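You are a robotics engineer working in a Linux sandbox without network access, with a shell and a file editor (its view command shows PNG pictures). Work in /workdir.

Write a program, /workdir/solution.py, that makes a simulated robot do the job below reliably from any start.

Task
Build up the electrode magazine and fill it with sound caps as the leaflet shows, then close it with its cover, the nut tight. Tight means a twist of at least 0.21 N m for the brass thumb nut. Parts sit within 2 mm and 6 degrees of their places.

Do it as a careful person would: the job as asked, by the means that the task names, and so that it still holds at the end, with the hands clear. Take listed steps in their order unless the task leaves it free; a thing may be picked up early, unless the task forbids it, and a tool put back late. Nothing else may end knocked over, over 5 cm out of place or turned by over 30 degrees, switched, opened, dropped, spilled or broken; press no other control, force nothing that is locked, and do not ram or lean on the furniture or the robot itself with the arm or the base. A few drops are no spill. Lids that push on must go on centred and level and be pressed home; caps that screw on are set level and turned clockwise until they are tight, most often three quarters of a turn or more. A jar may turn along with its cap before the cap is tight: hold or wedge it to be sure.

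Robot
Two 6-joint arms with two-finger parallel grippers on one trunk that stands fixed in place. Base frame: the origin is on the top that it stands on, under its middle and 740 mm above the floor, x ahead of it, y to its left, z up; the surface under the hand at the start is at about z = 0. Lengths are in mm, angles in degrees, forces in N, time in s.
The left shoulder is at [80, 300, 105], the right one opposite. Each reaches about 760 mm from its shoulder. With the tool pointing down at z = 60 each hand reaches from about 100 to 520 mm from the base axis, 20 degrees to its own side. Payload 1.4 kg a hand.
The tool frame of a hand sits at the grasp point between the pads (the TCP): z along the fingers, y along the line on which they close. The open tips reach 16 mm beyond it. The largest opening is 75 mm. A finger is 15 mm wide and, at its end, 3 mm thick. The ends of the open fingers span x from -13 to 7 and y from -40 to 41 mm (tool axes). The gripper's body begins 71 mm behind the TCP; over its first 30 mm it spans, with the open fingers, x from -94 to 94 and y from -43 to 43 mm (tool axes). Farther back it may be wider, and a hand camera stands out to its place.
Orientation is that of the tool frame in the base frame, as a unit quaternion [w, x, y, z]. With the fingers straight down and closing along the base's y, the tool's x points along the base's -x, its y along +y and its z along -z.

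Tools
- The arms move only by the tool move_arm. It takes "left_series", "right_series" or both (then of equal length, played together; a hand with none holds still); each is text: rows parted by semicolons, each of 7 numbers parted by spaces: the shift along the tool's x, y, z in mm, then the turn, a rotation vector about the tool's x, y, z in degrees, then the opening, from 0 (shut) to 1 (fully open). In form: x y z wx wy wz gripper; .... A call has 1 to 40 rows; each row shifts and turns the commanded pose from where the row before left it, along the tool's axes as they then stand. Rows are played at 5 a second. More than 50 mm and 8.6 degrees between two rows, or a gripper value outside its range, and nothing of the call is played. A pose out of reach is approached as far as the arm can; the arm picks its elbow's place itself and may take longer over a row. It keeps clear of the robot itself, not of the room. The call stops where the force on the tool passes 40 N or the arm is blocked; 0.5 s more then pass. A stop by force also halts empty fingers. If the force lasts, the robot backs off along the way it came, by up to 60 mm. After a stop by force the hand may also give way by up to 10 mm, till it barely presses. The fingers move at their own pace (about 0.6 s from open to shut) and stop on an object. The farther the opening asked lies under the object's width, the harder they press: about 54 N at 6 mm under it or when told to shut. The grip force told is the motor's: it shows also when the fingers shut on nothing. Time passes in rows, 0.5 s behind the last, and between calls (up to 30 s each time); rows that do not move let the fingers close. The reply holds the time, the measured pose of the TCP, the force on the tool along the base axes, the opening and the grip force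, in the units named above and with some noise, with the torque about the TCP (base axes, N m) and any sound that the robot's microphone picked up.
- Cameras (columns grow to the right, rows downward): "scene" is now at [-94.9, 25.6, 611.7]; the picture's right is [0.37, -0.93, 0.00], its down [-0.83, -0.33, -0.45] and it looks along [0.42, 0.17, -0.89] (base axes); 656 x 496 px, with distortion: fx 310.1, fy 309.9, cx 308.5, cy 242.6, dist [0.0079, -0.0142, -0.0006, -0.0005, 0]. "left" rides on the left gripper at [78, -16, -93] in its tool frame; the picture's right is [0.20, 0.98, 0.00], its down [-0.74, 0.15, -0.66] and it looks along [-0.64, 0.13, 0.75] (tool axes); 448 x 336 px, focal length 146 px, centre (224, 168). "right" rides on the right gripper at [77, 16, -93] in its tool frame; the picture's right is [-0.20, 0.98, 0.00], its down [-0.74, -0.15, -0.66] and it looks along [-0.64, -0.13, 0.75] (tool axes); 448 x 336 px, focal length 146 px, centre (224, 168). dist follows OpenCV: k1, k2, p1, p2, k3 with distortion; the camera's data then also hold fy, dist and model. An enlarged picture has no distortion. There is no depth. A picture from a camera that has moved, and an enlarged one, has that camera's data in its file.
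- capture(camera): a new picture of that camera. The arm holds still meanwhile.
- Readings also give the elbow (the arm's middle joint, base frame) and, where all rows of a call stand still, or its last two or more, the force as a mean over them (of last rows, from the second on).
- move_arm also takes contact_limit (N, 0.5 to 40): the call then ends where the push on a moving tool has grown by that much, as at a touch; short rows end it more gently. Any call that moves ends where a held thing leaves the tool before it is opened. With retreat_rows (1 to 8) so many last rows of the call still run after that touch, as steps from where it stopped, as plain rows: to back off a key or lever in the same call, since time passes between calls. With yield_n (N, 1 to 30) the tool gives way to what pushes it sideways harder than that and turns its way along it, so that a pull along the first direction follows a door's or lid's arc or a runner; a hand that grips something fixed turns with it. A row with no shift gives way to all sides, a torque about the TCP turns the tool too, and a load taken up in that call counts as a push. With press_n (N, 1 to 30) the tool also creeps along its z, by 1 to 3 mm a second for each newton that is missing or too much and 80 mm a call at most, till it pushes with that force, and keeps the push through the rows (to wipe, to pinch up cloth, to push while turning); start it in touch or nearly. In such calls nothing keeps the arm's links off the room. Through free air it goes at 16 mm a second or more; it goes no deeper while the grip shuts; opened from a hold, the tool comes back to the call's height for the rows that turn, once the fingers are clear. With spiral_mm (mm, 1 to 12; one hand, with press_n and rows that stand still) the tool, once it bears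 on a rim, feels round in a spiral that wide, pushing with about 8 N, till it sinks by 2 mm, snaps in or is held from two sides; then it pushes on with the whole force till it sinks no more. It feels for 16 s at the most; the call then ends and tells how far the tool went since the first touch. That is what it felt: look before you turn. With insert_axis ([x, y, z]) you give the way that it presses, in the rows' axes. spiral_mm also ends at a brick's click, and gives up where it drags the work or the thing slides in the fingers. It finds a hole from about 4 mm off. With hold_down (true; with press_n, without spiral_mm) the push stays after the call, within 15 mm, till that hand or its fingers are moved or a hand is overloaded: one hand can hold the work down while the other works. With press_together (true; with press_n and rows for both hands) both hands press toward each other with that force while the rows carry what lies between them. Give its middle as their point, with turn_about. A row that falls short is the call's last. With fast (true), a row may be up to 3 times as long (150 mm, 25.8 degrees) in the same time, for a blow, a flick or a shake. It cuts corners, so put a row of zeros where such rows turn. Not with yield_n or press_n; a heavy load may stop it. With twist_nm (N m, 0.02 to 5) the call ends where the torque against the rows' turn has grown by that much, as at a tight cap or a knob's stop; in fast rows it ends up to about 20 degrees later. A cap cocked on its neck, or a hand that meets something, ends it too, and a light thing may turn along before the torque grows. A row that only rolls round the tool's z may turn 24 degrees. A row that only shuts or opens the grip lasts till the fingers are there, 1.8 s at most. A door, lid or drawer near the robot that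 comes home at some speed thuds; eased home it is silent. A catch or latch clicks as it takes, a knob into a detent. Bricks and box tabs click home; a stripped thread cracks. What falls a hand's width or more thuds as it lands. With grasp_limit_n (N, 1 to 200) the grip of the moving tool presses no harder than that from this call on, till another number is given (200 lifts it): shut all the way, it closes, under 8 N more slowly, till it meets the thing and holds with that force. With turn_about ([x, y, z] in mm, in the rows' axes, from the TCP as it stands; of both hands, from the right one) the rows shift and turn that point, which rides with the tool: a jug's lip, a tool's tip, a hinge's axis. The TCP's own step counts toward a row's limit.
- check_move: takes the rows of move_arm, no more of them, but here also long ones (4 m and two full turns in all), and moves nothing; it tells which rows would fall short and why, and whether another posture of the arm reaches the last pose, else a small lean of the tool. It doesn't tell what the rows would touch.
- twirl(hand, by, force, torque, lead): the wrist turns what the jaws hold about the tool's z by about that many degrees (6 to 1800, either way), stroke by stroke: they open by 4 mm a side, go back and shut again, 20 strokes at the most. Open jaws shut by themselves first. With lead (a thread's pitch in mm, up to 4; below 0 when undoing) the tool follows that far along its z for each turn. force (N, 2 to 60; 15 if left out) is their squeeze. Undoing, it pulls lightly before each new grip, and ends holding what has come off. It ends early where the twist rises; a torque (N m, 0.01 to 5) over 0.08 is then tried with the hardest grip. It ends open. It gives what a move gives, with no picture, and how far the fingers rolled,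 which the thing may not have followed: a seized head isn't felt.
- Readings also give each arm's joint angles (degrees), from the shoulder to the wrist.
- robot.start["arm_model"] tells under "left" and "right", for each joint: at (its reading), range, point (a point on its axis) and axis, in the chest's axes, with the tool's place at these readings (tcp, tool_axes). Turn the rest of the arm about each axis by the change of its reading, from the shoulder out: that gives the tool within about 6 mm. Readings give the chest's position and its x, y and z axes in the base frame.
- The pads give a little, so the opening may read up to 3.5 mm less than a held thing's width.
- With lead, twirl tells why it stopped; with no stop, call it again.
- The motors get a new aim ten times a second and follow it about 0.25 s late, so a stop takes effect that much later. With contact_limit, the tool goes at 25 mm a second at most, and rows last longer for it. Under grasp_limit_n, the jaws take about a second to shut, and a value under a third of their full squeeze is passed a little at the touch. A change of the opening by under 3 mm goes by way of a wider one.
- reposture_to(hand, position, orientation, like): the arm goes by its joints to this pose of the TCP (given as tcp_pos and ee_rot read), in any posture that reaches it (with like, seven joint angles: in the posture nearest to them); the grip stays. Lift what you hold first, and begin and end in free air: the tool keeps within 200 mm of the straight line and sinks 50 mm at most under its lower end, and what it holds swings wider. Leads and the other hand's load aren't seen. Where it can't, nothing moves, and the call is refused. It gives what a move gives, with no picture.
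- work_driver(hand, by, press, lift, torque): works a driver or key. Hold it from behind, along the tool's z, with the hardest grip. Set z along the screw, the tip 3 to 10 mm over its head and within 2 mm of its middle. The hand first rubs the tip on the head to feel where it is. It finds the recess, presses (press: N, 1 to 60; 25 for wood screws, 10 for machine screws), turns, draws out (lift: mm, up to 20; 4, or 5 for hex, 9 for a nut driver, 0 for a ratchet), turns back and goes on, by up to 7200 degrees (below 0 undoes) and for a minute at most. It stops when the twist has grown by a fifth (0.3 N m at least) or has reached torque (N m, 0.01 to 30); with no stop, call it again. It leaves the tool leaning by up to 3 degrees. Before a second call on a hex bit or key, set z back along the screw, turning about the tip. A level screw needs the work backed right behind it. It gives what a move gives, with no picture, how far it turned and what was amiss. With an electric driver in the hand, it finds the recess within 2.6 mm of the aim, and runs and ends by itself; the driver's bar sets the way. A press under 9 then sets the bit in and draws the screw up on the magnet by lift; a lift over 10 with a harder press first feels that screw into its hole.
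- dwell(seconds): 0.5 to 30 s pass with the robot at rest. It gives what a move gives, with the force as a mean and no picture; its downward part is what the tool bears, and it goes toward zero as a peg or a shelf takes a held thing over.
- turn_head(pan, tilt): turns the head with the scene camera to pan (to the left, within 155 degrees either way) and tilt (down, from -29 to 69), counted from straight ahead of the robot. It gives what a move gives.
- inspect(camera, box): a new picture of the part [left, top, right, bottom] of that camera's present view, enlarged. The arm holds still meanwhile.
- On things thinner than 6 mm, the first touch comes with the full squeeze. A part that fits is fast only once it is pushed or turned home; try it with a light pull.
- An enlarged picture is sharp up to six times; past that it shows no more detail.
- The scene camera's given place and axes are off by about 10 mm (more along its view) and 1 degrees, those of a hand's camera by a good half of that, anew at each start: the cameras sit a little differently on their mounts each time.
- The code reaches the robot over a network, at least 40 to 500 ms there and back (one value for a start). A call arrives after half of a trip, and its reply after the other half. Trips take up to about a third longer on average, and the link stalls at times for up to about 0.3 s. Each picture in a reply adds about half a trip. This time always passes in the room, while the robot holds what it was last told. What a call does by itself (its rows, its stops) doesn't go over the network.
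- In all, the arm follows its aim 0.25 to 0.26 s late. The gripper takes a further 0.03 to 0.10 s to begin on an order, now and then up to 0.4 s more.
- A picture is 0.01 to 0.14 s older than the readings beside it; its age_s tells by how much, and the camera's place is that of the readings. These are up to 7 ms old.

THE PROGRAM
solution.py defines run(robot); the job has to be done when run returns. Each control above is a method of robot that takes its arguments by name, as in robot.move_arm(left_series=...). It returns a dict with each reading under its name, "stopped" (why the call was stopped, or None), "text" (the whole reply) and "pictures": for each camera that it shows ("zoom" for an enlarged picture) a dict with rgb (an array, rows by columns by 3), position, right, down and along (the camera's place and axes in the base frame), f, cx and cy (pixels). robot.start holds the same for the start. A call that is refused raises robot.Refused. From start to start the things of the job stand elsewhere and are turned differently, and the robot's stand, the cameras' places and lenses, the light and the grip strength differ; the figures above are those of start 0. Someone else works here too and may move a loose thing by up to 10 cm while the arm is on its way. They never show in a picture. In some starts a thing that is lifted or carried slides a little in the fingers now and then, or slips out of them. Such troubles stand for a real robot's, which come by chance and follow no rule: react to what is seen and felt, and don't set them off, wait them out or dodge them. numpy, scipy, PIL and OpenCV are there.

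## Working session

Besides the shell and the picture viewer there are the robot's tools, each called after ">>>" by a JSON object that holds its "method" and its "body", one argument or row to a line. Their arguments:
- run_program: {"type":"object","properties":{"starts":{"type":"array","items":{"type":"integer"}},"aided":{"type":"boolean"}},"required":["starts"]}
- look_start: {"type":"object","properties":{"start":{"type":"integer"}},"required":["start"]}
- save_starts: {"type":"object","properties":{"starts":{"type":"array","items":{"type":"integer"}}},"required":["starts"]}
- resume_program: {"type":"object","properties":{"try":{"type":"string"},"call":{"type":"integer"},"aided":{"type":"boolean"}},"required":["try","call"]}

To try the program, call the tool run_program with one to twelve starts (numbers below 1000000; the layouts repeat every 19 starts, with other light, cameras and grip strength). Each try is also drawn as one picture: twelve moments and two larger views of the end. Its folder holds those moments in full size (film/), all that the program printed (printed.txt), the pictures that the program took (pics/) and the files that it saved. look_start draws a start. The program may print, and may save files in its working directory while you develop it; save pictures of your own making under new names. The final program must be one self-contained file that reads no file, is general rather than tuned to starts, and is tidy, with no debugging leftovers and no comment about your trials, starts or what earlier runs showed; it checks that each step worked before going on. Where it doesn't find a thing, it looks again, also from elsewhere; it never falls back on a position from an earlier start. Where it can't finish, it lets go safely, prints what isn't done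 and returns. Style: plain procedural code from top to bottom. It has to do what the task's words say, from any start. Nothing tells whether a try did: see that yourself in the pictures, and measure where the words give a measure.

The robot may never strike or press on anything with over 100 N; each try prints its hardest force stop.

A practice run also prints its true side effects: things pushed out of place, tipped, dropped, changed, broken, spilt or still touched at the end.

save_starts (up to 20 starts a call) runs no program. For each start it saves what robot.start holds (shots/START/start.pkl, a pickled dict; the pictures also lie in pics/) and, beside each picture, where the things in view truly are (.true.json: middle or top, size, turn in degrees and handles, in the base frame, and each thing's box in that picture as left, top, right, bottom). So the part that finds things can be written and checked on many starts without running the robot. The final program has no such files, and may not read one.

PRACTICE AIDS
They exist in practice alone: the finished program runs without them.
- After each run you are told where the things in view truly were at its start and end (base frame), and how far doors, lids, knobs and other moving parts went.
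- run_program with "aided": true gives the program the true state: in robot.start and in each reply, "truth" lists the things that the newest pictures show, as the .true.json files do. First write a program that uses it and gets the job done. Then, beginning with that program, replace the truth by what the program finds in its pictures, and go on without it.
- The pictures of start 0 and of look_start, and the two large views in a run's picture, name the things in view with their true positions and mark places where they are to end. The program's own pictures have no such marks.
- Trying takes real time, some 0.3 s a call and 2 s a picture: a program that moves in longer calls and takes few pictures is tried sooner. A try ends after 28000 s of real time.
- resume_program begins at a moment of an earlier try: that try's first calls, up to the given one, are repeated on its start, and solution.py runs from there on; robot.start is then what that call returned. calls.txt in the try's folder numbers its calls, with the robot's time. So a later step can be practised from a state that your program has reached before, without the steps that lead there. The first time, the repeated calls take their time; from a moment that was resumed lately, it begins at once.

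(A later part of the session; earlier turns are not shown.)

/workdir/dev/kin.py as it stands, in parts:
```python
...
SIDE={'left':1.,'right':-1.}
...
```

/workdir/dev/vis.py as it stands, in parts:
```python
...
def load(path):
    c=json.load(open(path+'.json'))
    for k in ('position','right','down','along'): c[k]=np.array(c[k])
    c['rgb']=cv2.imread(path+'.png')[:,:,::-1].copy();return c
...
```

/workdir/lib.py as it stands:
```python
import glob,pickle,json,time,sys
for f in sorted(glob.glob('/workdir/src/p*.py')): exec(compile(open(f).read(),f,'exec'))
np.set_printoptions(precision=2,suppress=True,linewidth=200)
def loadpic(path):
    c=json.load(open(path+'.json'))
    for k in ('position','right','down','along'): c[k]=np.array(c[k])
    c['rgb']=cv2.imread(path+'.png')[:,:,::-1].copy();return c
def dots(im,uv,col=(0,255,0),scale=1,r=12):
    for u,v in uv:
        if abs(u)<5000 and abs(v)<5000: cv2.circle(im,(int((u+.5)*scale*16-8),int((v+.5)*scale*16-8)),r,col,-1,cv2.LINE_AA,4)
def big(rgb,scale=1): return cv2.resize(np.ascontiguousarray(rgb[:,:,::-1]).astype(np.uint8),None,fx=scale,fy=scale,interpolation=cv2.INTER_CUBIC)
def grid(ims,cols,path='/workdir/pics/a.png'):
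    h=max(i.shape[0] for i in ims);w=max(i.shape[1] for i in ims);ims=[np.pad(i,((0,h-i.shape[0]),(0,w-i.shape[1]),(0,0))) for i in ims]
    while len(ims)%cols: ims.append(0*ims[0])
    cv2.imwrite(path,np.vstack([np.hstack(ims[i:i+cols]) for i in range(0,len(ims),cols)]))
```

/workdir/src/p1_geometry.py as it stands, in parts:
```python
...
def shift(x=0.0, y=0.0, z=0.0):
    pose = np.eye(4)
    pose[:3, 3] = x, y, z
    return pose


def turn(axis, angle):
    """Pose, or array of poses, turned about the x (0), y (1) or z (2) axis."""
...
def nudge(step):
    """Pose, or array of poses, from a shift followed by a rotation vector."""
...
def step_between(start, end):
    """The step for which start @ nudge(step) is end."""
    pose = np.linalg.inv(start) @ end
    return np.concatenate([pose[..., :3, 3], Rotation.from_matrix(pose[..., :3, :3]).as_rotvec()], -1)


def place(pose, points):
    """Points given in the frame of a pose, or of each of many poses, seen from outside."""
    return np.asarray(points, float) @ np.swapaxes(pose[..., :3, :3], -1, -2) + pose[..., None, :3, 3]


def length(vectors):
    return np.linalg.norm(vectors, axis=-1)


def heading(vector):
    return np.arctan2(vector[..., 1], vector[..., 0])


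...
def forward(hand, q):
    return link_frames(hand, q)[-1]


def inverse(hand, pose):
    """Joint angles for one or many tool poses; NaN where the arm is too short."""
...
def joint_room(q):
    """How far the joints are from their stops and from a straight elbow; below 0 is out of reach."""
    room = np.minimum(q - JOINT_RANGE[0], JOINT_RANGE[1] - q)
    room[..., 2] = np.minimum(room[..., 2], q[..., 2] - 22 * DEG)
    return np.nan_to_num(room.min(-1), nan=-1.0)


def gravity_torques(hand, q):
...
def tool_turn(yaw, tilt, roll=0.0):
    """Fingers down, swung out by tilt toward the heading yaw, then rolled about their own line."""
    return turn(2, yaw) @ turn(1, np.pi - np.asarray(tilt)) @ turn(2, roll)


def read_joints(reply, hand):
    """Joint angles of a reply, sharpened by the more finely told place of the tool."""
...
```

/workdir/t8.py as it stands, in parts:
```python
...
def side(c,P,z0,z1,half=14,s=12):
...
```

View /workdir/pics/a.png

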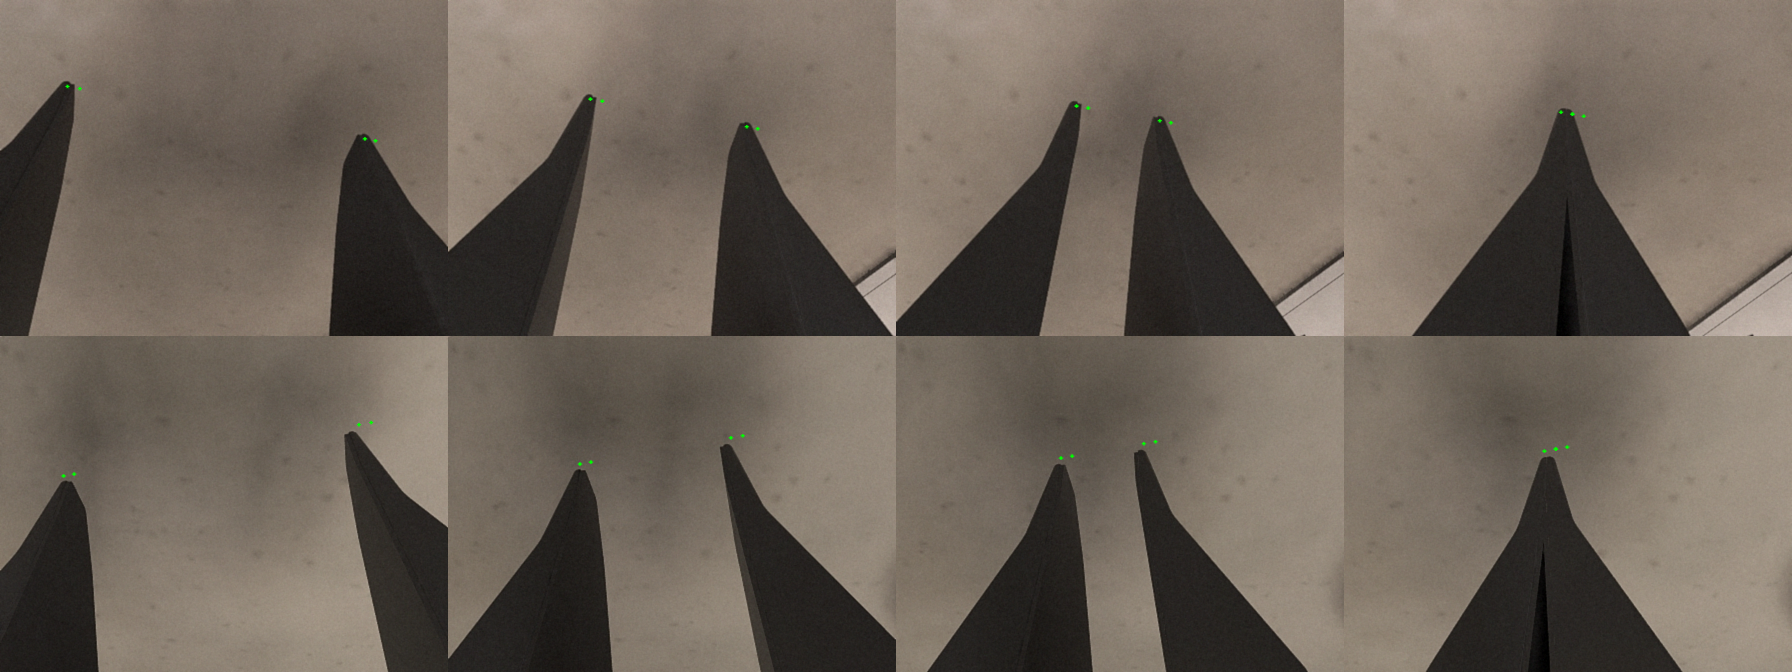

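```bash
cd /workdir; cat > src/p2_shapes.py <<'E'


# ---------------------------------------------------------------------------------------------
# The parts and their outlines. An outline is an array of rows: a point, the direction of the
# edge there, and +1 or -1 if the picture is brighter to its left or right (0 if either may be).
# ---------------------------------------------------------------------------------------------

DOME = [(8 * np.cos(angle), 14 + 8 * np.sin(angle)) for angle in DEG * np.arange(0, 90, 14)]
PROFILES = {
    "copper": [(7.4, 0), (8, 0.6)] + DOME,
    "silver": [(7.4, 0), (8, 0.6), (8, 16), (2.5, 23)],
    "red": [(7.4, 0), (8, 0.6), (8, 12), (9.5, 13), (9.5, 21), (8.5, 22)],
    "burnt": [(8, 0), (8, 13), (9, 14), (9, 19)],
    "nut": [(10, 0), (10, 5), (16, 5), (16, 18)],
    "cover": [(16, 3), (16, 15), (15, 16)],
    "carrier": [(71.5, 0), (71.5, 8)],
}
RING_KINDS = ("red", "copper", "copper", "silver", "copper", "silver", "silver", "copper", "copper",
              "silver", "copper")
RING_ANGLES = np.arange(11) * 2 * np.pi / 11
RING_CENTRES = np.stack([58 * np.cos(RING_ANGLES), 58 * np.sin(RING_ANGLES), np.full(11, 8.0)], 1)
PLATE_CORNERS = np.array([[-88.0, -95, 0], [88, -95, 0], [88, 95, 0], [-88, 95, 0]])
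DISH_FLOOR, DISH_RIM, SPINDLE_TOP = 24.0, 30.0, 76.0
SPINDLE = [(6, DISH_FLOOR), (6, 62), (4, 65), (4, 75), (3, SPINDLE_TOP)]
PIN = [(4, DISH_FLOOR), (4, 34), (2, 36)]


def circle(radius, centre, count, bright=0):
    """Level circle; bright is +1 if its inside is the brighter side."""
    angles = (np.arange(count) + 0.5) * 2 * np.pi / count
    out = np.stack([np.cos(angles), np.sin(angles), np.zeros(count)], 1)
    return np.column_stack([centre + radius * out, np.cross(UP, out), np.full(count, bright)])


def segment(start, end, count, bright=0):
    start, end = np.asarray(start, float), np.asarray(end, float)
    points = start + (np.arange(count)[:, None] + 0.5) / count * (end - start)
    return np.column_stack([points, np.tile([*(end - start) / length(end - start), bright], (count, 1))])


def turned_outline(profile, eye, centre=(0.0, 0.0, 0.0), spacing=1.2):
    """Silhouette of a turned body, given by (radius, height) pairs, as seen from eye."""
    eye = eye - centre
    corners = np.array([(0, profile[0][1]), *profile, (0, profile[-1][1])], float)
    slopes = np.diff(corners, axis=0)
    offsets = slopes[:, 1] * corners[:-1, 0] + slopes[:, 0] * (eye[2] - corners[:-1, 1])
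    rows = []
    for index, (radius, height) in enumerate(corners[1:-1]):
        rim = circle(radius, height * UP, max(12, int(2 * np.pi * radius / spacing)))
        facing = np.outer(rim[:, :2] @ eye[:2] / radius, slopes[index:index + 2, 1]) > offsets[index:index + 2]
        if slopes[index, 0] * slopes[index + 1, 1] > slopes[index, 1] * slopes[index + 1, 0]:
            rows.append(rim[facing[:, 0] != facing[:, 1]])
    for low, high, slope, offset in zip(corners, corners[1:], slopes, offsets):
        span = slope[1] * length(eye[:2])
        if abs(offset) < span and length(slope) > 1.6:
            for angle in heading(eye) + np.arccos(offset / span) * np.array([-1, 1]):
                ends = [(r * np.cos(angle), r * np.sin(angle), z) for r, z in (low, high)]
                rows.append(segment(*ends, max(1, int(length(slope) / spacing))))
    rows = np.vstack(rows)
    for radius, height in profile:
        rows = rows[~behind_disc(rows, eye, radius - 0.3, height)]
    rows[:, :3] += centre
    return rows


def behind_disc(rows, eye, radius, height, centre=(0.0, 0.0)):
    """Which points a level disc hides from eye."""
    share = (height - rows[:, 2]) / (eye[2] - rows[:, 2] + 1e-9)
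    crossing = rows[:, :2] + share[:, None] * (eye[:2] - rows[:, :2])
    return (share > 1e-6) & (share < 1) & (length(crossing - centre) < radius)


def behind_post(rows, eye, radius, bottom, top, centre=(0.0, 0.0)):
    return np.any([behind_disc(rows, eye, radius, height, centre) for height in np.linspace(bottom, top, 6)], 0)


def housing_outline(eye):
    rows = [circle(7.3, np.array([u, v, 8.5]), 14, 1) for u in (-74, 74) for v in (-81, 81)]
    for start, end in zip(PLATE_CORNERS, np.roll(PLATE_CORNERS, -1, 0)):
        middle = (start + end) / 2
        lift = UP * (0 if (eye - middle) @ middle > 0 else 8)
        rows.append(segment(start + lift, end + lift, 26, -1)[1:-1])
    label = np.array([[78, -55, 8], [87, -55, 8], [87, 55, 8], [78, 55, 8]])
    rows += [segment(label[i], label[(i + 1) % 4], count, 1) for i, count in enumerate((3, 10, 3, 10))]
    rows = np.vstack(rows)
    rim = circle(77, DISH_RIM * UP, 70, 1)
    return np.vstack([rows[~behind_post(rows, eye, 77.5, 9, DISH_RIM)], rim[rim[:, :2] @ eye[:2] < 77 ** 2],
                      turned_outline(SPINDLE[2:], eye, spacing=2)])


def carrier_outline(eye):
    rings = np.vstack([circle(radius, centre, 14, bright) for centre in RING_CENTRES
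                       for radius, bright in ((12.8, 1), (9.7, -1))])
    return rings[~behind_post(rings, eye, 19, 9, 25)]


def outline_of(kind, eye):
    if kind == "housing":
        return housing_outline(eye)
    if kind == "carrier":
        return carrier_outline(eye)
    rows = turned_outline(PROFILES[kind], eye)
    if kind == "nut":
        return np.vstack([rows, circle(4.2, 18 * UP, 16, -1)])
    if kind == "cover":
        return np.vstack([rows, circle(6.5, 16 * UP, 24, -1)])
    return rows
E
cat > src/p3_vision.py <<'E'


# ---------------------------------------------------------------------------------------------
# Fitting outlines to pictures. Poses here are those of a thing in the camera's frame.
# ---------------------------------------------------------------------------------------------

def make_view(picture, camera):
    """A picture with its lens, its told pose and a field of its edges' directions."""
    axes = np.stack([picture["right"], picture["down"], picture["along"]], 1)
    told = shift(*picture["position"])
    told[:3, :3] = Rotation.from_matrix(axes).as_matrix()
    image = cv2.GaussianBlur(np.asarray(picture["rgb"], np.float32), (0, 0), 0.9)
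    across, down = (cv2.Sobel(image, -1, *order, scale=1 / 8) for order in ((1, 0), (0, 1)))
    xx, yy, xy = (cv2.GaussianBlur((a * b).sum(2), (0, 0), 0.8)
                  for a, b in ((across, across), (down, down), (across, down)))
    grain = float(np.percentile(xx + yy, 35))
    field = np.dstack([xx - yy, 2 * xy]) / (xx + yy + 4 * grain + 2)[..., None]
    return SimpleNamespace(camera=camera, told=told, image=image, field=field, grain=np.sqrt(grain),
                           focal=picture["f"], centre=np.array([picture["cx"], picture["cy"]]),
                           clear=np.ones(image.shape[:2], np.uint8))


def pixels(view, points):
    return view.centre + view.focal * points[..., :2] / np.maximum(points[..., 2:], 1.0)


def sample(image, spots):
    """Values of an image at pixel positions of any shape; 0 outside of it."""
    flat = spots.reshape(-1, 2).astype(np.float32)
    padded = np.pad(flat, ((0, -len(flat) % 1000), (0, 0))).reshape(-1, 1000, 2)
    values = cv2.remap(image, padded, None, cv2.INTER_LINEAR).reshape((-1,) + image.shape[2:])
    return values[:len(flat)].reshape(spots.shape[:-1] + image.shape[2:])


def hide(view, points, margin=3):
    """Rule out the part of the picture that the hull of these points covers."""
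    hull = cv2.convexHull(np.clip(pixels(view, points), -9000, 9000).astype(np.int32))
    cv2.fillConvexPoly(view.clear, hull, 0)
    cv2.polylines(view.clear, [hull], True, 0, 2 * margin)


def projected(view, rows, pose):
    """Pixel positions of outline rows and the unit normals that point to their left."""
    spots = pixels(view, place(pose, rows[:, :3]))
    ahead = pixels(view, place(pose, rows[:, :3] + 0.1 * rows[:, 3:6])) - spots
    return spots, ahead[..., ::-1] * [1, -1] / (length(ahead)[..., None] + 1e-9)


def visible_rows(view, outline, pose):
    rows = outline(np.linalg.inv(pose)[:3, 3])
    spots, _ = projected(view, rows, pose)
    inside = np.all((spots > 4) & (spots < np.array(view.clear.shape[::-1]) - 5), 1)
    return rows[inside & (sample(view.clear, spots) > 0)]


def edge_support(view, field, rows, pose):
    """How well the picture's edges run along the outline, from 0 to 1, for one or many poses."""
    spots, normals = projected(view, rows, pose)
    found = sample(field, spots)
    return (found[..., 0] * (normals[..., 0] ** 2 - normals[..., 1] ** 2)
            + found[..., 1] * 2 * normals[..., 0] * normals[..., 1]).mean(-1)


def nearest_edges(view, spots, normals, bright, reach):
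    """Offset along each normal to the best edge within reach, and that edge's steepness."""
    offsets = np.arange(-reach - 1, reach + 1.01, 0.5)
    line = spots[:, None] + offsets[:, None] * normals[:, None]
    along = normals[:, None, ::-1] * [1.5, -1.5]
    colours = sum(sample(view.image, line + side * along) for side in (-1, 0, 1)) / 3
    rise = colours[:, 2:] - colours[:, :-2]
    peak = colours.max(2)
    steep = np.where(bright[:, None] == 0, length(rise), bright[:, None] * (peak[:, 2:] - peak[:, :-2]))
    offsets = offsets[1:-1]
    crest = (steep[:, 1:-1] >= steep[:, :-2]) & (steep[:, 1:-1] > steep[:, 2:])
    worth = np.minimum(steep, 8 * view.grain + 0.3 * steep) / (1 + 2 * (offsets / reach) ** 2)
    best = np.argmax(worth[:, 1:-1] * crest, 1) + 1
    before, top, after = (steep[np.arange(len(spots)), best + k] for k in (-1, 0, 1))
    fine = 0.25 * (before - after) / np.minimum(before - 2 * top + after, -1e-6)
    return offsets[best] + np.clip(fine, -0.5, 0.5), top * crest.any(1)


def refine(view, outline, pose, prior, spread, reach):
    """Pull an outline onto the nearby edges, held by a prior pose with the covariance spread."""
    stiffness = np.linalg.inv(spread)
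    for reach in np.maximum(reach * np.array([1, 0.7, 0.45, 0.25, 0]), 2.0):
        rows = visible_rows(view, outline, pose)
        if len(rows) < 10:
            return None
        spots, normals = projected(view, rows, pose)
        offsets, steep = nearest_edges(view, spots, normals, rows[:, 6], reach)
        edges = spots + offsets[:, None] * normals
        trust = np.clip(steep / (3 * view.grain + 1) - 0.5, 0, 1) * min(1.0, 40 / len(rows))
        for _ in range(3):
            points = place(pose, rows[:, :3])
            misses = ((edges - pixels(view, points)) * normals).sum(1)
            scale = view.focal / points[:, 2]
            pull = scale[:, None] * np.column_stack([normals, -(normals * points[:, :2]).sum(1) / points[:, 2]])
            pull = pull @ pose[:3, :3]
            slopes = np.hstack([pull, np.cross(rows[:, :3], pull)])
            noise = 0.3 ** 2 + (0.12 * scale) ** 2
            weights = trust / noise / (1 + misses ** 2 / (noise + (0.2 * reach) ** 2)) ** 2
            firmness = stiffness + slopes.T @ (weights[:, None] * slopes)
            pose = pose @ nudge(np.linalg.solve(firmness, slopes.T @ (weights * misses)
                                                - stiffness @ step_between(prior, pose)))
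    step = step_between(prior, pose)
    return SimpleNamespace(pose=pose, prior=prior, spread=np.linalg.inv(firmness), count=len(rows),
                           support=edge_support(view, view.field, rows, pose), surprise=step @ stiffness @ step)


def search(view, outline, priors, tries=3000, keep=3):
    """The best fits of an outline near any of the priors, each a pose and its covariance."""
    random = np.random.default_rng(0)
    starts, fields = [], {}
    for prior, spread in priors:
        rows = visible_rows(view, outline, prior)
        if len(rows) < 10:
            continue
        rows = rows[np.linspace(0, len(rows) - 1, min(len(rows), 70)).astype(int)]
        root = np.linalg.cholesky(spread)
        steps = np.vstack([np.zeros(6), random.normal(0, 1.3, (tries, 6))])
        scatter = pixels(view, place(prior @ nudge(steps[:50] @ root.T), rows[:, :3])).std(0).mean()
        for share in (1, 0.15):
            blur = int(np.clip(scatter * np.sqrt(share * 25 / tries), 1, 8))
            if blur not in fields:
                fields[blur] = cv2.GaussianBlur(view.field * view.clear[..., None], (0, 0), blur)
            poses = prior @ nudge(steps @ root.T)
            scores = edge_support(view, fields[blur], rows, poses) * np.exp(-0.008 * (steps ** 2).sum(1))
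            best = np.argsort(-scores)
            if share == 1:
                steps = np.repeat(steps[best[:tries // 100]], 50, 0)
                steps[np.arange(len(steps)) % 50 > 0] += random.normal(0, 0.2, (len(steps) // 50 * 49, 6))
        taken = []
        for index in best[:200]:
            spots = pixels(view, place(poses[index], rows[:, :3]))
            if len(taken) < keep and all(length(spots - other).mean() > 4 * blur + 2 for other in taken):
                taken.append(spots)
                starts.append((scores[index] * blur ** 0.7, poses[index], prior, spread, 3.0 * blur + 2))
    starts.sort(key=lambda start: -start[0])
    fits = [refine(view, outline, *start[1:]) for start in starts[:2 * keep]]
    return sorted(filter(None, fits), key=lambda fit: 0.004 * fit.surprise - fit.support)
E
cat > t11.py <<'E'
exec(open('/workdir/lib.py').read())
L=pickle.load(open('runs/007_start1/log.pkl','rb'))
def show(v,outline,pose,scale=1,im=None,col=(0,255,0)):
    im=big(v.image,scale) if im is None else im
    dots(im,projected(v,visible_rows(v,outline,pose),pose)[0],col,scale);return im
ims=[]
for i,kind,P in ((30,'red',(394,-143)),(31,'copper',(425,-208)),(32,'silver',(207,-603)),(33,'nut',(150,-258)),(20,'housing',(267,-191)),(22,'housing',(267,-191)),(24,'housing',(267,-191)),(26,'housing',(267,-191))):
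    v=make_view(L[i]['zoom'],'right');o=lambda eye:outline_of(kind,eye)
    prior=np.linalg.inv(v.told)@shift(*P)@turn(2,np.pi);S=np.diag([15,15,8,2*DEG,2*DEG,3*DEG])**2
    t=time.time();F=search(v,o,[(prior,S)]);print(kind,'%.2f'%(time.time()-t),v.grain,[(round(f.support,2),round(f.surprise,1),f.count) for f in F],(v.told@F[0].pose)[:3,3],np.sqrt(np.diag(F[0].spread))*[1,1,1,57,57,57])
    ims.append(show(v,o,F[0].pose))
grid(ims,4)
E
python3 t11.py
```

```text
red 0.06 1.249746058418726 [(np.float64(0.82), np.float64(3.7), 93)] [ 402.67 -133.29    4.15] [0.3  0.13 0.27 0.4  0.78 2.98]
copper 0.04 1.2326422976355664 [(np.float64(0.9), np.float64(3.2), 63)] [ 429.52 -199.28    6.38] [0.63 0.1  0.46 0.44 1.6  2.57]
silver 0.05 1.2227658353695414 [(np.float64(0.8), np.float64(5.1), 66), (np.float64(0.66), np.float64(4.2), 66), (np.float64(0.33), np.float64(3.6), 66)] [ 197.89 -625.33   10.7 ] [0.13 0.4  0.24 1.44 0.53 2.98]
nut 0.06 1.3901196965474105 [(np.float64(0.96), np.float64(16.9), 119), (np.float64(0.77), np.float64(0.9), 119), (np.float64(0.71), np.float64(0.6), 119)] [ 160.01 -257.06  -13.77] [0.13 0.16 0.46 0.61 0.62 2.98]
housing 0.06 1.5425479363361048 [(np.float64(0.81), np.float64(3.0), 205), (np.float64(0.66), np.float64(4.6), 214), (np.float64(0.65), np.float64(3.1), 217)] [ 271.98 -181.94   -6.4 ] [0.08 0.08 0.21 0.13 0.18 0.08]
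housing 0.06 1.74608030036679 [(np.float64(0.77), np.float64(5.1), 222), (np.float64(0.75), np.float64(4.4), 222), (np.float64(0.56), np.float64(3.8), 224)] [ 272.1  -173.81   -7.32] [0.09 0.07 0.2  0.16 0.15 0.07]
housing 0.06 1.529439751392731 [(np.float64(0.67), np.float64(4.6), 146), (np.float64(0.62), np.float64(3.5), 123), (np.float64(0.52), np.float64(2.2), 167)] [ 273.8  -178.66    6.54] [0.33 0.09 0.13 0.1  0.12 0.11]
housing 0.06 1.6326961932214277 [(np.float64(0.71), np.float64(2.0), 163), (np.float64(0.68), np.float64(3.5), 161), (np.float64(0.59), np.float64(5.4), 155)] [ 273.62 -184.46    0.71] [0.11 0.2  0.13 0.11 0.12 0.13]
```

View /workdir/pics/a.png

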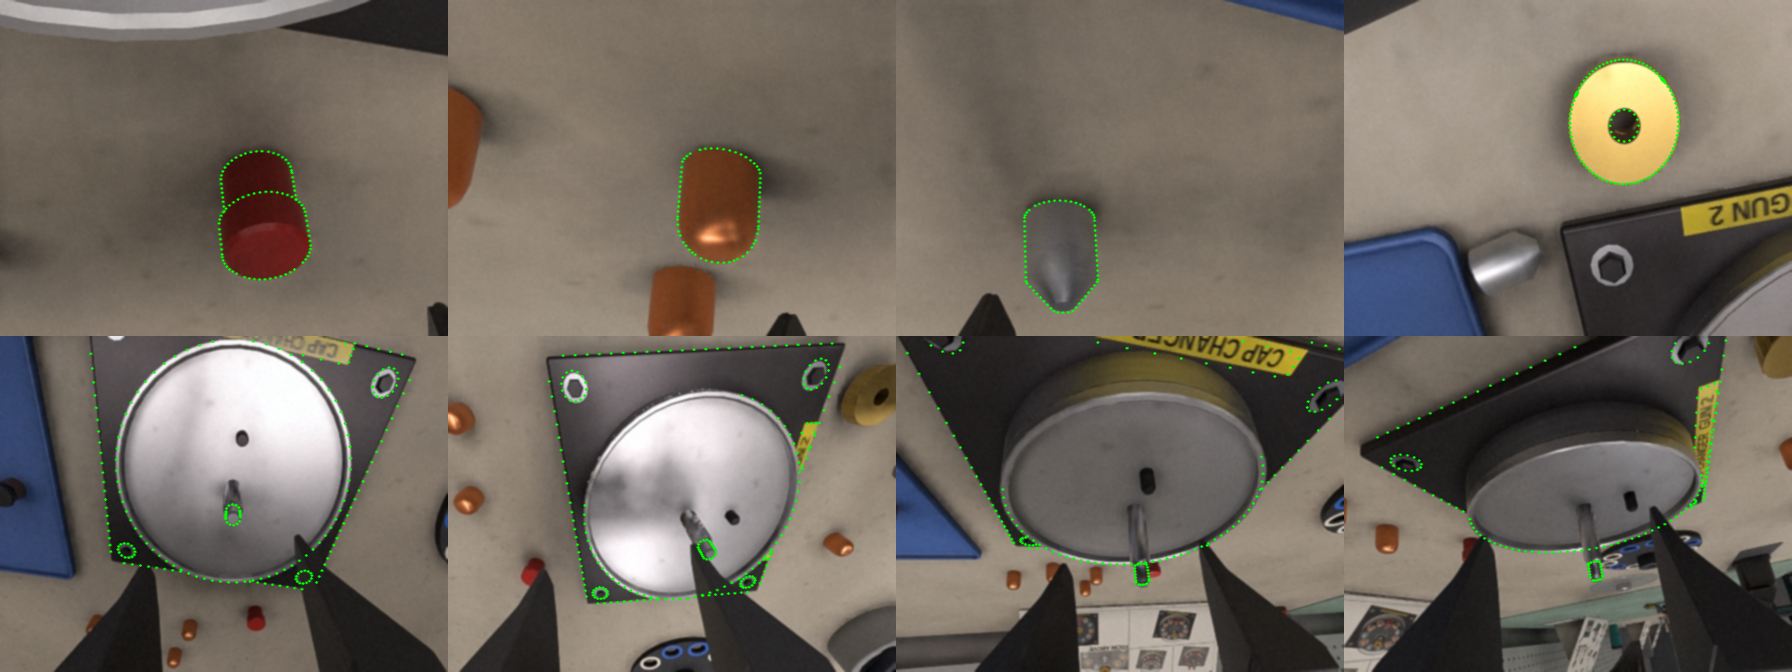

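```bash
cd /workdir; cat > t12.py <<'E'
exec(open('/workdir/lib.py').read())
from scipy.optimize import least_squares
L=pickle.load(open('runs/007_start1/log.pkl','rb'))
MR={'left':[-34.35,-27.94,74.68],'right':[-29.5,-36.22,96.82]}
def mount(h): return nudge([77.4,-16*SIDE[h],-93.5,*DEG*np.array(MR[h])])
V=[(make_view(L[i]['zoom'],L[i]['cam']),L[i]['cam'],L[i]['r'][L[i]['cam']+'_opening']) for i in (0,2,4,6,10,12,14,16,1,5,11,15)]
names='t0 xc tc zc xd td xe xf zf xg yg yi'.split();g0=np.array([1.5,7,6.5,-5,7,26,-3,-9,-5,-30,2,3.])
def rows_(g,w,eye):
    G=SimpleNamespace(**dict(zip(names,g)));out=[]
    for s in (-1,1):
        P=lambda x,y,z:np.array([x,s*(w/2+y),z])
        out+=[segment(P(7,0,16),P(7,G.t0,16),3),segment(P(7,G.t0,15.5),P(G.xc,G.tc,G.zc),12),segment(P(G.xc,G.tc,G.zc),P(G.xd,G.td,-45),14)]
        if s*eye[1]<w/2-6: out+=[segment(P(7,0,16),P(G.xe,0,16),4),segment(P(G.xe,0,16),P(G.xf,0,G.zf),8),segment(P(G.xf,0,G.zf),P(G.xg,G.yg,-30),8)]
        elif s*eye[1]>w/2+3: out+=[segment(P(7,0,15),P(G.xc,0,G.zc),10),segment(P(G.xc,0,G.zc),P(G.xd,G.yi,-45),10)]
    return np.vstack(out)
def poses(x): return {h:np.linalg.inv(nudge(x[k:k+6]*[1,1,1,DEG,DEG,DEG])@mount(h)) for h,k in (('left',0),('right',6))}
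x=np.r_[0,1.5,0,0,0,0,1.5,3.5,-5,0,0,0,g0]
for reach in (14,10,7,5,3,2):
    M=[];P=poses(x)
    for v,h,w in V:
        r=rows_(x[12:],w,mount(h)[:3,3]);uv,n=projected(v,r,P[h]);o,s=nearest_edges(v,uv,n,r[:,6],reach);M.append((uv+o[:,None]*n,n,(s>15)&(uv.min(1)>5)&(uv[:,0]<442)&(uv[:,1]<330)))
    def f(x):
        P=poses(x);return np.concatenate([(((projected(v,rows_(x[12:],w,mount(h)[:3,3]),P[h])[0]-E)*n).sum(1))[m] for (v,h,w),(E,n,m) in zip(V,M)]+[x[:12]/np.tile([3,3,3,.3,.3,.3],2),(x[12:]-g0)/4])
    o=least_squares(f,x,loss='cauchy',f_scale=reach/4,max_nfev=10);x=o.x;print(np.median(np.abs(o.fun)))
print(x[:12],dict(zip(names,x[12:].round(2).tolist())))
P=poses(x);ims=[]
for v,h,w in V: im=big(v.image);dots(im,projected(v,rows_(x[12:],w,mount(h)[:3,3]),P[h])[0]);ims.append(im)
grid(ims,4)
E
python3 t12.py
```

```text
0.3244165179080091
0.20204173286429183
0.1860654768447095
0.182943673089376
0.17422234354581195
0.17256812018547188
[-0.47  1.19 -2.02 -0.37 -0.44 -0.19  3.31  4.08 -3.66 -0.32  0.06 -0.46] {'t0': 2.93, 'xc': 6.84, 'tc': 7.7, 'zc': -11.03, 'xd': 6.67, 'td': 21.98, 'xe': -3.74, 'xf': -16.23, 'zf': 2.43, 'xg': -46.7, 'yg': 2.21, 'yi': 3.26}
```

View /workdir/pics/a.png

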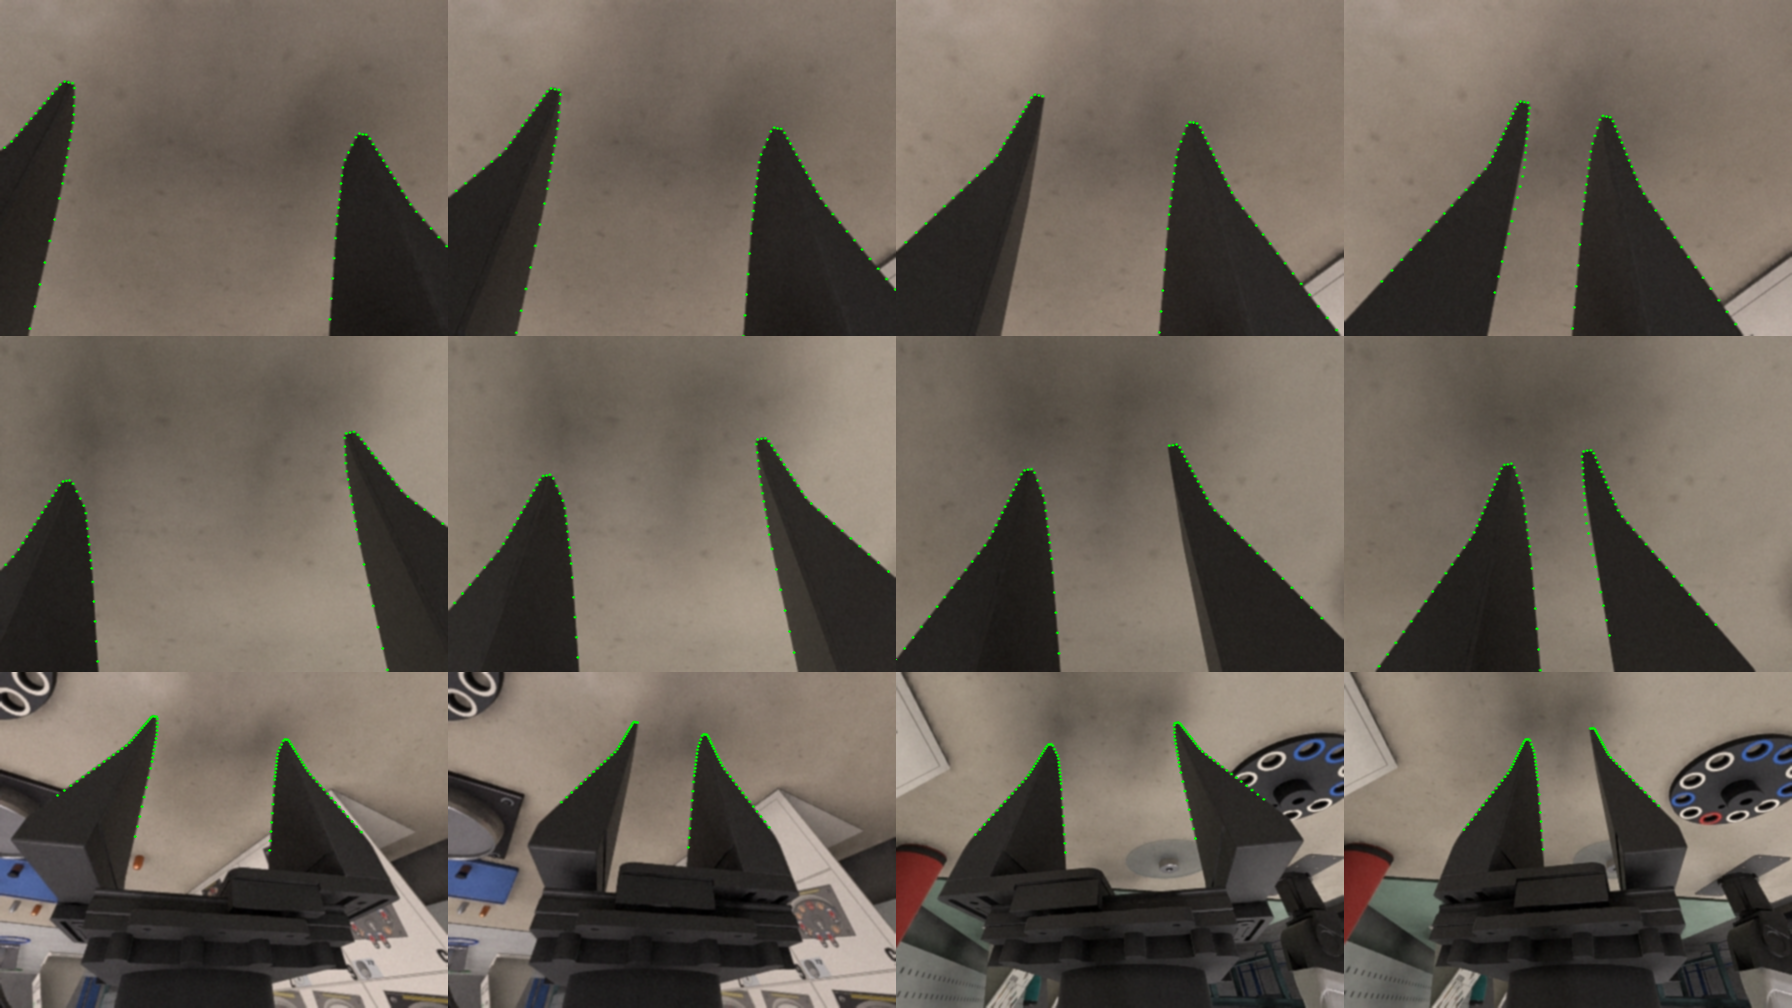

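```bash
cd /workdir; cat >> src/p2_shapes.py <<'E'


def finger_points(points, opening, side):
    """Points of one finger, given with y counted from its pad, in the tool's frame."""
    return (np.array(points, float) + [0, opening / 2, 0]) * [1, side, 1]


def open_fingers_outline(opening):
    chain = [(-46.7, 2.2, -30), (-16.2, 0, 2.4), (-3.7, 0, 16), (7, 0, 16), (7, 2.9, 16), (6.8, 7.7, -11),
             (6.7, 22, -45)]
    return np.vstack([segment(*finger_points(chain[i:i + 2], opening, side), count)
                      for side in (-1, 1) for i, count in enumerate((6, 8, 5, 4, 14, 8))])


FINGER_HULLS = (
    [(7, 0, 16), (7, 3, 16), (-4, 0, 16), (-4, 3, 16), (7, 0, -11), (7, 8, -11), (-29, 0, -11), (-29, 8, -11)],
    [(7, 0, -11), (7, 8, -11), (-29, 0, -11), (-29, 8, -11), (7, 2, -60), (7, 28, -60), (-88, 2, -60), (-88, 28, -60)])
BODY_HULL = [(x, y, z) for x in (-94, 2) for y in (-58, 58) for z in (-62, -110)]
E
cat > src/p4_filter.py <<'E'


# ---------------------------------------------------------------------------------------------
# What is truly where: a Kalman filter over the errors of arms and cameras and the fixed places
# ---------------------------------------------------------------------------------------------

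MOUNT = {"left": nudge([77.4, -16, -93.5, *DEG * np.array([-34.35, -27.94, 74.68])]),
         "right": nudge([77.4, 16, -93.5, *DEG * np.array([-29.5, -36.22, 96.82])])}
BACKLASH = DEG * np.array([0.12, 0.06, 0.02, 0.07, 0.11, 0.08])
POSE_UNITS = np.array([1, 1, 1, DEG, DEG, DEG])
ARM_ERRORS = {"base": POSE_UNITS * [12, 12, 10, 0.9, 0.9, 1.8], "zero": DEG * np.array([0.1, 1.8, 1.8, 3, 2, 1.8]),
              "sag": DEG * np.array([0.01, 0.06, 0.1, 0.3, 0.4, 0.01]),
              "wobble": DEG * np.array([0.08, 0.08, 0.1, 0.15, 0.12, 0.12]),
              "mount": POSE_UNITS * [3.5, 3.5, 3.5, 0.5, 0.5, 0.5]}
ERRORS = {"scene": POSE_UNITS * [8, 8, 14, 1, 1, 1], "head": POSE_UNITS * [0.7, 0.7, 0.7, 0.1, 0.1, 0.1],
          "view": POSE_UNITS * [0.1, 0.1, 0.1, 0.04, 0.04, 0.04], "housing": np.ones(6), "carrier": np.ones(6),
          **{(hand, name): sigmas for hand in SIDE for name, sigmas in ARM_ERRORS.items()}}
SLOT = {name: slice(6 * index, 6 * index + 6) for index, name in enumerate(ERRORS)}


def forget(job, name, kept=0.0, spread=None):
    """Let one block of the filter fade back toward not being known."""
    slot = SLOT[name]
    job.errors[slot] *= kept
    job.doubt[slot] *= kept
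    job.doubt[:, slot] *= kept
    job.doubt[slot, slot] += (1 - kept ** 2) * (np.diag(ERRORS[name] ** 2) if spread is None else spread)


def base_error(hand, errors):
    return shift(*SHOULDER[hand]) @ nudge(errors[SLOT[hand, "base"]]) @ shift(*-SHOULDER[hand])


def joint_errors(hand, errors, torques, play):
    return (errors[SLOT[hand, "zero"]] + errors[SLOT[hand, "sag"]] * torques + errors[SLOT[hand, "wobble"]]
            - BACKLASH * play)


def true_tool(hand, errors, q, torques, play):
    return base_error(hand, errors) @ forward(hand, q + joint_errors(hand, errors, torques, play))


def tool_pose(job, hand):
    arm = job.arms[hand]
    return true_tool(hand, job.errors, arm.q, gravity_torques(hand, arm.q), arm.play)


def rough_joints(job, hand, poses):
    """Joint readings for one or many true tool poses, good to a few millimetres."""
    q = inverse(hand, np.linalg.inv(base_error(hand, job.errors)) @ poses)
    return q - joint_errors(hand, job.errors, np.array([0, 9, 5.5, 0.7, 0, 0]), 0)


def exact_joints(job, hand, pose):
    """Joint readings at which the tool truly has this pose, coming from where the arm is."""
    arm = job.arms[hand]
    q = inverse(hand, np.linalg.inv(base_error(hand, job.errors)) @ pose)
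    q = q - joint_errors(hand, job.errors, gravity_torques(hand, q), 0)
    return q + BACKLASH * np.clip((q - arm.q + BACKLASH * arm.play) / 1e-3, -1, 1)


def camera_mount(job, hand):
    return MOUNT[hand] @ nudge(job.errors[SLOT[hand, "mount"]])


def camera_pose(view, errors):
    if view.camera == "scene":
        pose = view.told @ nudge(errors[SLOT["scene"]] + errors[SLOT["head"]])
    else:
        pose = (true_tool(view.camera, errors, view.q, view.torques, view.play) @ MOUNT[view.camera]
                @ nudge(errors[SLOT[view.camera, "mount"]]))
    return pose @ nudge(errors[SLOT["view"]])


def camera_slopes(job, view):
    """How the camera's pose changes with each error of the filter."""
    names = ["scene", "head"] if view.camera == "scene" else [(view.camera, name) for name in ARM_ERRORS]
    pose = camera_pose(view, job.errors)
    slopes = np.zeros((6, len(job.errors)))
    for name in names + ["view"]:
        for index in range(SLOT[name].start, SLOT[name].stop):
            errors = job.errors.copy()
            errors[index] += 1e-5
            slopes[:, index] = step_between(pose, camera_pose(view, errors)) / 1e-5
    return slopes


def adjoint(pose):
    """Turns a small step in the frame of pose into the same step in the frame outside."""
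    rotation = pose[:3, :3]
    return np.block([[rotation, np.cross(pose[:3, 3], rotation.T).T], [np.zeros((3, 3)), rotation]])


def spread_about(pose, pivot, sigmas):
    """Covariance in the frame of pose, from sigmas in mm and degrees along the axes of pivot."""
    change = adjoint(np.linalg.inv(pose) @ pivot)
    return change @ np.diag((POSE_UNITS * sigmas) ** 2) @ change.T


def correct(job, slopes, spread, fit):
    """Take a fit into the filter. Its prior had the covariance spread, with these slopes."""
    gain = job.doubt @ slopes.T @ np.linalg.inv(spread)
    job.errors += gain @ step_between(fit.prior, fit.pose)
    job.doubt -= gain @ (spread - fit.spread) @ gain.T
    job.doubt = (job.doubt + job.doubt.T) / 2
    for name in job.fixed:
        job.fixed[name] = job.fixed[name] @ nudge(job.errors[SLOT[name]])
        job.errors[SLOT[name]] = 0


def find(job, view, kind, guesses, least=0.5, accept=None, outline=None, tries=3000):
    """Find a thing near one of the guesses, each a true pose and its covariance, and learn from it.

    Returns the fit, with the thing's true pose as found, or None. A thing that the filter keeps
    itself is looked for at its kept pose, and has no guesses.
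    """
    to_camera = np.linalg.inv(camera_pose(view, job.errors))
    through_camera = camera_slopes(job, view)
    options = []
    for pose, spread in guesses or [(job.fixed[kind], np.diag(1e-4 * POSE_UNITS ** 2))]:
        slopes = -adjoint(np.linalg.inv(to_camera @ pose)) @ through_camera
        if not guesses:
            slopes[:, SLOT[kind]] = np.eye(6)
        options.append((to_camera @ pose, slopes @ job.doubt @ slopes.T + spread, slopes))
    outline = outline or (lambda eye: outline_of(kind, eye))
    for fit in search(view, outline, [option[:2] for option in options], tries):
        if fit.support >= least and fit.surprise < 40 and (accept is None or accept(fit)):
            _, spread, slopes = next(option for option in options if option[0] is fit.prior)
            correct(job, slopes, spread, fit)
            fit.found = camera_pose(view, job.errors) @ fit.pose
            return fit
    return None


def find_fingers(job, view):
    """Learn how a hand's camera sits from the outline of its open fingers."""
    hand = view.camera
    prior = np.linalg.inv(camera_mount(job, hand))
    slopes = np.zeros((6, len(job.errors)))
    slopes[:, SLOT[hand, "mount"]] = -adjoint(np.linalg.inv(prior))
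    spread = slopes @ job.doubt @ slopes.T + np.diag((POSE_UNITS * [0.2, 0.2, 0.2, 0.4, 0.4, 0.4]) ** 2)
    fits = search(view, lambda eye: open_fingers_outline(job.arms[hand].opening), [(prior, spread)])
    if not fits or fits[0].support < 0.8:
        return False
    correct(job, slopes, spread, fits[0])
    return True


def snap(job, camera, points, margin=6, most=6.0):
    """An enlarged picture that just holds these true points."""
    forget(job, "view")
    lens = job.lenses[camera]
    pose = (job.head @ nudge(job.errors[SLOT["scene"]]) if camera == "scene"
            else tool_pose(job, camera) @ camera_mount(job, camera))
    spots = np.clip(pixels(lens, place(np.linalg.inv(pose), points)), 0, lens.size)
    low, high = spots.min(0) - margin, spots.max(0) + margin
    half = lens.size * np.clip(((high - low) / lens.size).max(), 1 / most, 1) / 2
    middle = np.clip((low + high) / 2, half, lens.size - half)
    box = np.round([*middle - half, *middle + half]).astype(int).tolist()
    view = make_view(job.robot.inspect(camera=camera, box=box)["pictures"]["zoom"], camera)
    if camera != "scene":
        arm = job.arms[camera]
        q = inverse(camera, shift(*-arm.camera_bias) @ view.told @ np.linalg.inv(MOUNT[camera]))
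        if np.abs(q - arm.q).max() < 3 * DEG:
            note_joints(arm, q)
        view.q, view.torques, view.play = arm.q, gravity_torques(camera, arm.q), arm.play
    return view


def hide_gripper(job, view):
    to_camera = np.linalg.inv(camera_mount(job, view.camera))
    hide(view, place(to_camera, BODY_HULL))
    for hull in FINGER_HULLS:
        for side in (-1, 1):
            hide(view, place(to_camera, finger_points(hull, job.arms[view.camera].opening, side)))
E
cat > src/p5_motion.py <<'E'


# ---------------------------------------------------------------------------------------------
# Moving the soft arms. Friction makes each joint stop short of its command, so the commands
# lead the wanted angles by an amount that is learnt for each joint and direction.
# ---------------------------------------------------------------------------------------------

FULL_OPENING = 75.0
JOINT_LEVERS = np.array([400, 400, 350, 240, 170, 90])


def note_joints(arm, q):
    arm.play = np.clip(arm.play + (q - arm.q) / BACKLASH, -1, 1)
    arm.q = q


def note(job, reply):
    """Keep the readings of a reply."""
    for hand, arm in job.arms.items():
        note_joints(arm, read_joints(reply, hand))
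        arm.opening = reply[hand + "_opening"]
    return reply


def friction_lead(hand, arm, q, way):
    torque = gravity_torques(hand, q)[1]
    band = np.array([0.33, 0.5 + 0.085 * abs(torque), 1.0, 1.3, 1.15, 0.7])
    usual = DEG * (way * band + [0, -0.025 * torque, -0.2, -0.05, 0, 0])
    return usual + np.where(way > 0, arm.extra_lead[0], arm.extra_lead[1])


def resync(job, hand):
    """Put the robot's commanded pose back on the arm, after a call that moved it by itself."""
    arm = job.arms[hand]
    pose = forward(hand, arm.q)
    x, y, z, w = Rotation.from_matrix(pose[:3, :3]).as_quat().tolist()
    command = arm.q.copy()
    note(job, job.robot.reposture_to(hand=hand, position=pose[:3, 3].tolist(), orientation=[w, x, y, z]))
    arm.command, arm.lost = command, False


def rows_along(hand, commands, grip, stride):
    """Rows of move_arm that lead through these joint commands, at most stride mm each."""
    dense = np.vstack([np.linspace(a, b, 12, endpoint=False) for a, b in zip(commands, commands[1:])] + [commands[-1]])
    poses = forward(hand, dense)
    steps = step_between(poses[:-1], poses[1:])
    sizes = np.maximum(length(steps[:, :3]) / stride, length(steps[:, 3:]) / (8 * DEG))
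    travel = np.append(0, np.cumsum(sizes + 1e-9))
    marks = np.linspace(0, travel[-1], int(np.ceil(travel[-1])) + 1)
    poses = forward(hand, np.column_stack([np.interp(marks, travel, joint) for joint in dense.T]))
    return [" ".join(f"{value:.4f}" for value in (*step / POSE_UNITS, grip))
            for step in step_between(poses[:-1], poses[1:])]


def follow(job, hand, path, opening=None, stride=45.0, rest=1):
    """Move through a list of joint readings. Returns False if the robot stopped the move."""
    arm = job.arms[hand]
    if arm.lost:
        resync(job, hand)
    if opening is not None:
        arm.grip = float(np.clip(opening / FULL_OPENING, 0, 1))
    commands, reached, way = [arm.command], arm.q, np.zeros(6)
    for q in path:
        moves = np.abs(q - reached) * JOINT_LEVERS > 0.35
        way = np.where(moves, np.sign(q - reached), way)
        lead = friction_lead(hand, arm, q, way)
        commands += [np.where(moves, reached + lead, commands[-1]), np.where(moves, q + lead, commands[-1])]
        reached = np.where(moves, q, reached)
    commands = [commands[0]] + [np.clip(command, *JOINT_RANGE) for command in commands[1:]]
    rows = rows_along(hand, commands[:2], arm.grip, 45.0) if stride < 20 else []
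    rows += rows_along(hand, commands[len(rows) > 0:], arm.grip, stride) if path else []
    rows += [f"0 0 0 0 0 0 {arm.grip:.4f}"] * rest
    before, play = arm.q, arm.play
    for first in range(0, len(rows), 40):
        reply = note(job, job.robot.move_arm(**{hand + "_series": ";".join(rows[first:first + 40])}))
        if reply["stopped"]:
            arm.lost = True
            return False
    arm.command = commands[-1]
    travel = sum((np.abs(b - a) * JOINT_LEVERS).max() for a, b in zip([before] + path, path))
    forget(job, (hand, "wobble"), 0.92 * np.exp(-travel / 200))
    if len(path) > 1:
        arm.play = np.where(way == 0, play, way)
    lag = arm.command - arm.q
    arm.lost = np.abs(lag).max() > 7 * DEG
    if rest >= 2 and path:
        surplus = np.clip(lag - friction_lead(hand, arm, arm.q, way), -0.6 * DEG, 0.6 * DEG)
        arm.extra_lead += 0.5 * surplus * [way > 0, way < 0]
        arm.extra_lead = np.clip(arm.extra_lead, -0.9 * DEG, 0.9 * DEG)
    return True


def straight_path(job, hand, goal):
    """Joint readings along a straight line to a true tool pose, or None if it leaves the reach."""
    start = tool_pose(job, hand)
    step = step_between(start, goal)
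    shares = np.linspace(0, 1, int(length(step[:3]) / 20) + 2)[1:]
    path = [exact_joints(job, hand, start @ nudge(share * step)) for share in shares]
    return path if joint_room(np.array(path)).min() > 0 else None


def slide(job, hand, goal, opening=None, stride=15.0, rest=2):
    path = straight_path(job, hand, goal)
    return path is not None and follow(job, hand, path, opening, stride, rest)


def settle(job, hand, goal, across=0.7, upward=1.2, tries=5, point=(0.0, 0.0, 12.0)):
    """Bring the tool to a true pose, in as many small moves as it takes for a point on it."""
    for attempt in range(tries + 1):
        pose = tool_pose(job, hand)
        miss = (place(goal, [point]) - place(pose, [point]))[0]
        if length(miss[:2]) < across and abs(miss[2]) < upward and length(step_between(pose, goal)[3:]) < DEG:
            return True
        if attempt == tries or not slide(job, hand, goal):
            return False


def new_arm(start, hand):
    q = read_joints(start, hand)
    bias = start["pictures"][hand]["position"] - (forward(hand, q) @ MOUNT[hand])[:3, 3]
    return SimpleNamespace(q=q, command=q, lost=True, play=np.zeros(6), extra_lead=np.zeros((2, 6)), grip=1.0,
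                           opening=start[hand + "_opening"], camera_bias=bias, known=False)


def new_job(robot):
    pictures = robot.start["pictures"]
    lenses = {camera: SimpleNamespace(focal=picture["f"], centre=np.array([picture["cx"], picture["cy"]]),
                                      size=np.array(picture["rgb"].shape[1::-1], float))
              for camera, picture in pictures.items()}
    sigmas = np.concatenate(list(ERRORS.values()))
    return SimpleNamespace(robot=robot, lenses=lenses, arms={hand: new_arm(robot.start, hand) for hand in SIDE},
                           errors=np.zeros(len(sigmas)), doubt=np.diag(sigmas ** 2), fixed={},
                           head=make_view(pictures["scene"], "scene").told)
E
cat > dev/exp6.py <<'E'
import pickle
def run(robot):
    job=new_job(robot);log=[];rng=np.random.default_rng(0)
    h='right' if robot.start['head pan, tilt'][0]<0 else 'left';s=SIDE[h]
    for p,yaw,tilt in (([340,280*s,100],-10*s,10),([480,200*s,100],-20*s,30),([630,220*s,100],-10*s,48),([300,150*s,100],20*s,0)):
        G=shift(*p)@tool_turn(yaw*DEG,tilt*DEG)
        for k in range(3):
            follow(job,h,[rough_joints(job,h,shift(-30,20,25)@G@nudge(np.r_[0,0,0,rng.normal(0,.08,3)]))],rest=0)
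            for dz,lat in ((0,0),(-18,2.5),(-18,1.2),(-27,0)):
                goal=shift(*rng.normal(0,1,2)*lat,dz)@G if lat or dz==0 else shift(0,0,-9)@goal
                E=[]
                for it in range(1 if dz==-27 else 5):
                    slide(job,h,goal);pose=tool_pose(job,h);miss=(place(pose,[[0,0,12]])-place(goal,[[0,0,12]]))[0];E.append(miss)
                    if length(miss[:2])<.7 and abs(miss[2])<1.2 or dz==0: break
                log.append((tilt,dz,lat,np.array(E),np.degrees(job.arms[h].extra_lead)))
    pickle.dump(log,open('log.pkl','wb'))
E
cat > build.sh <<'E'
#!/bin/bash
cd /workdir; cat src/p*.py "$@" > solution.py; python3 -m py_compile solution.py; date
E
chmod +x build.sh; ./build.sh dev/exp6.py
```

```text
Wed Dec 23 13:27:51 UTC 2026
```

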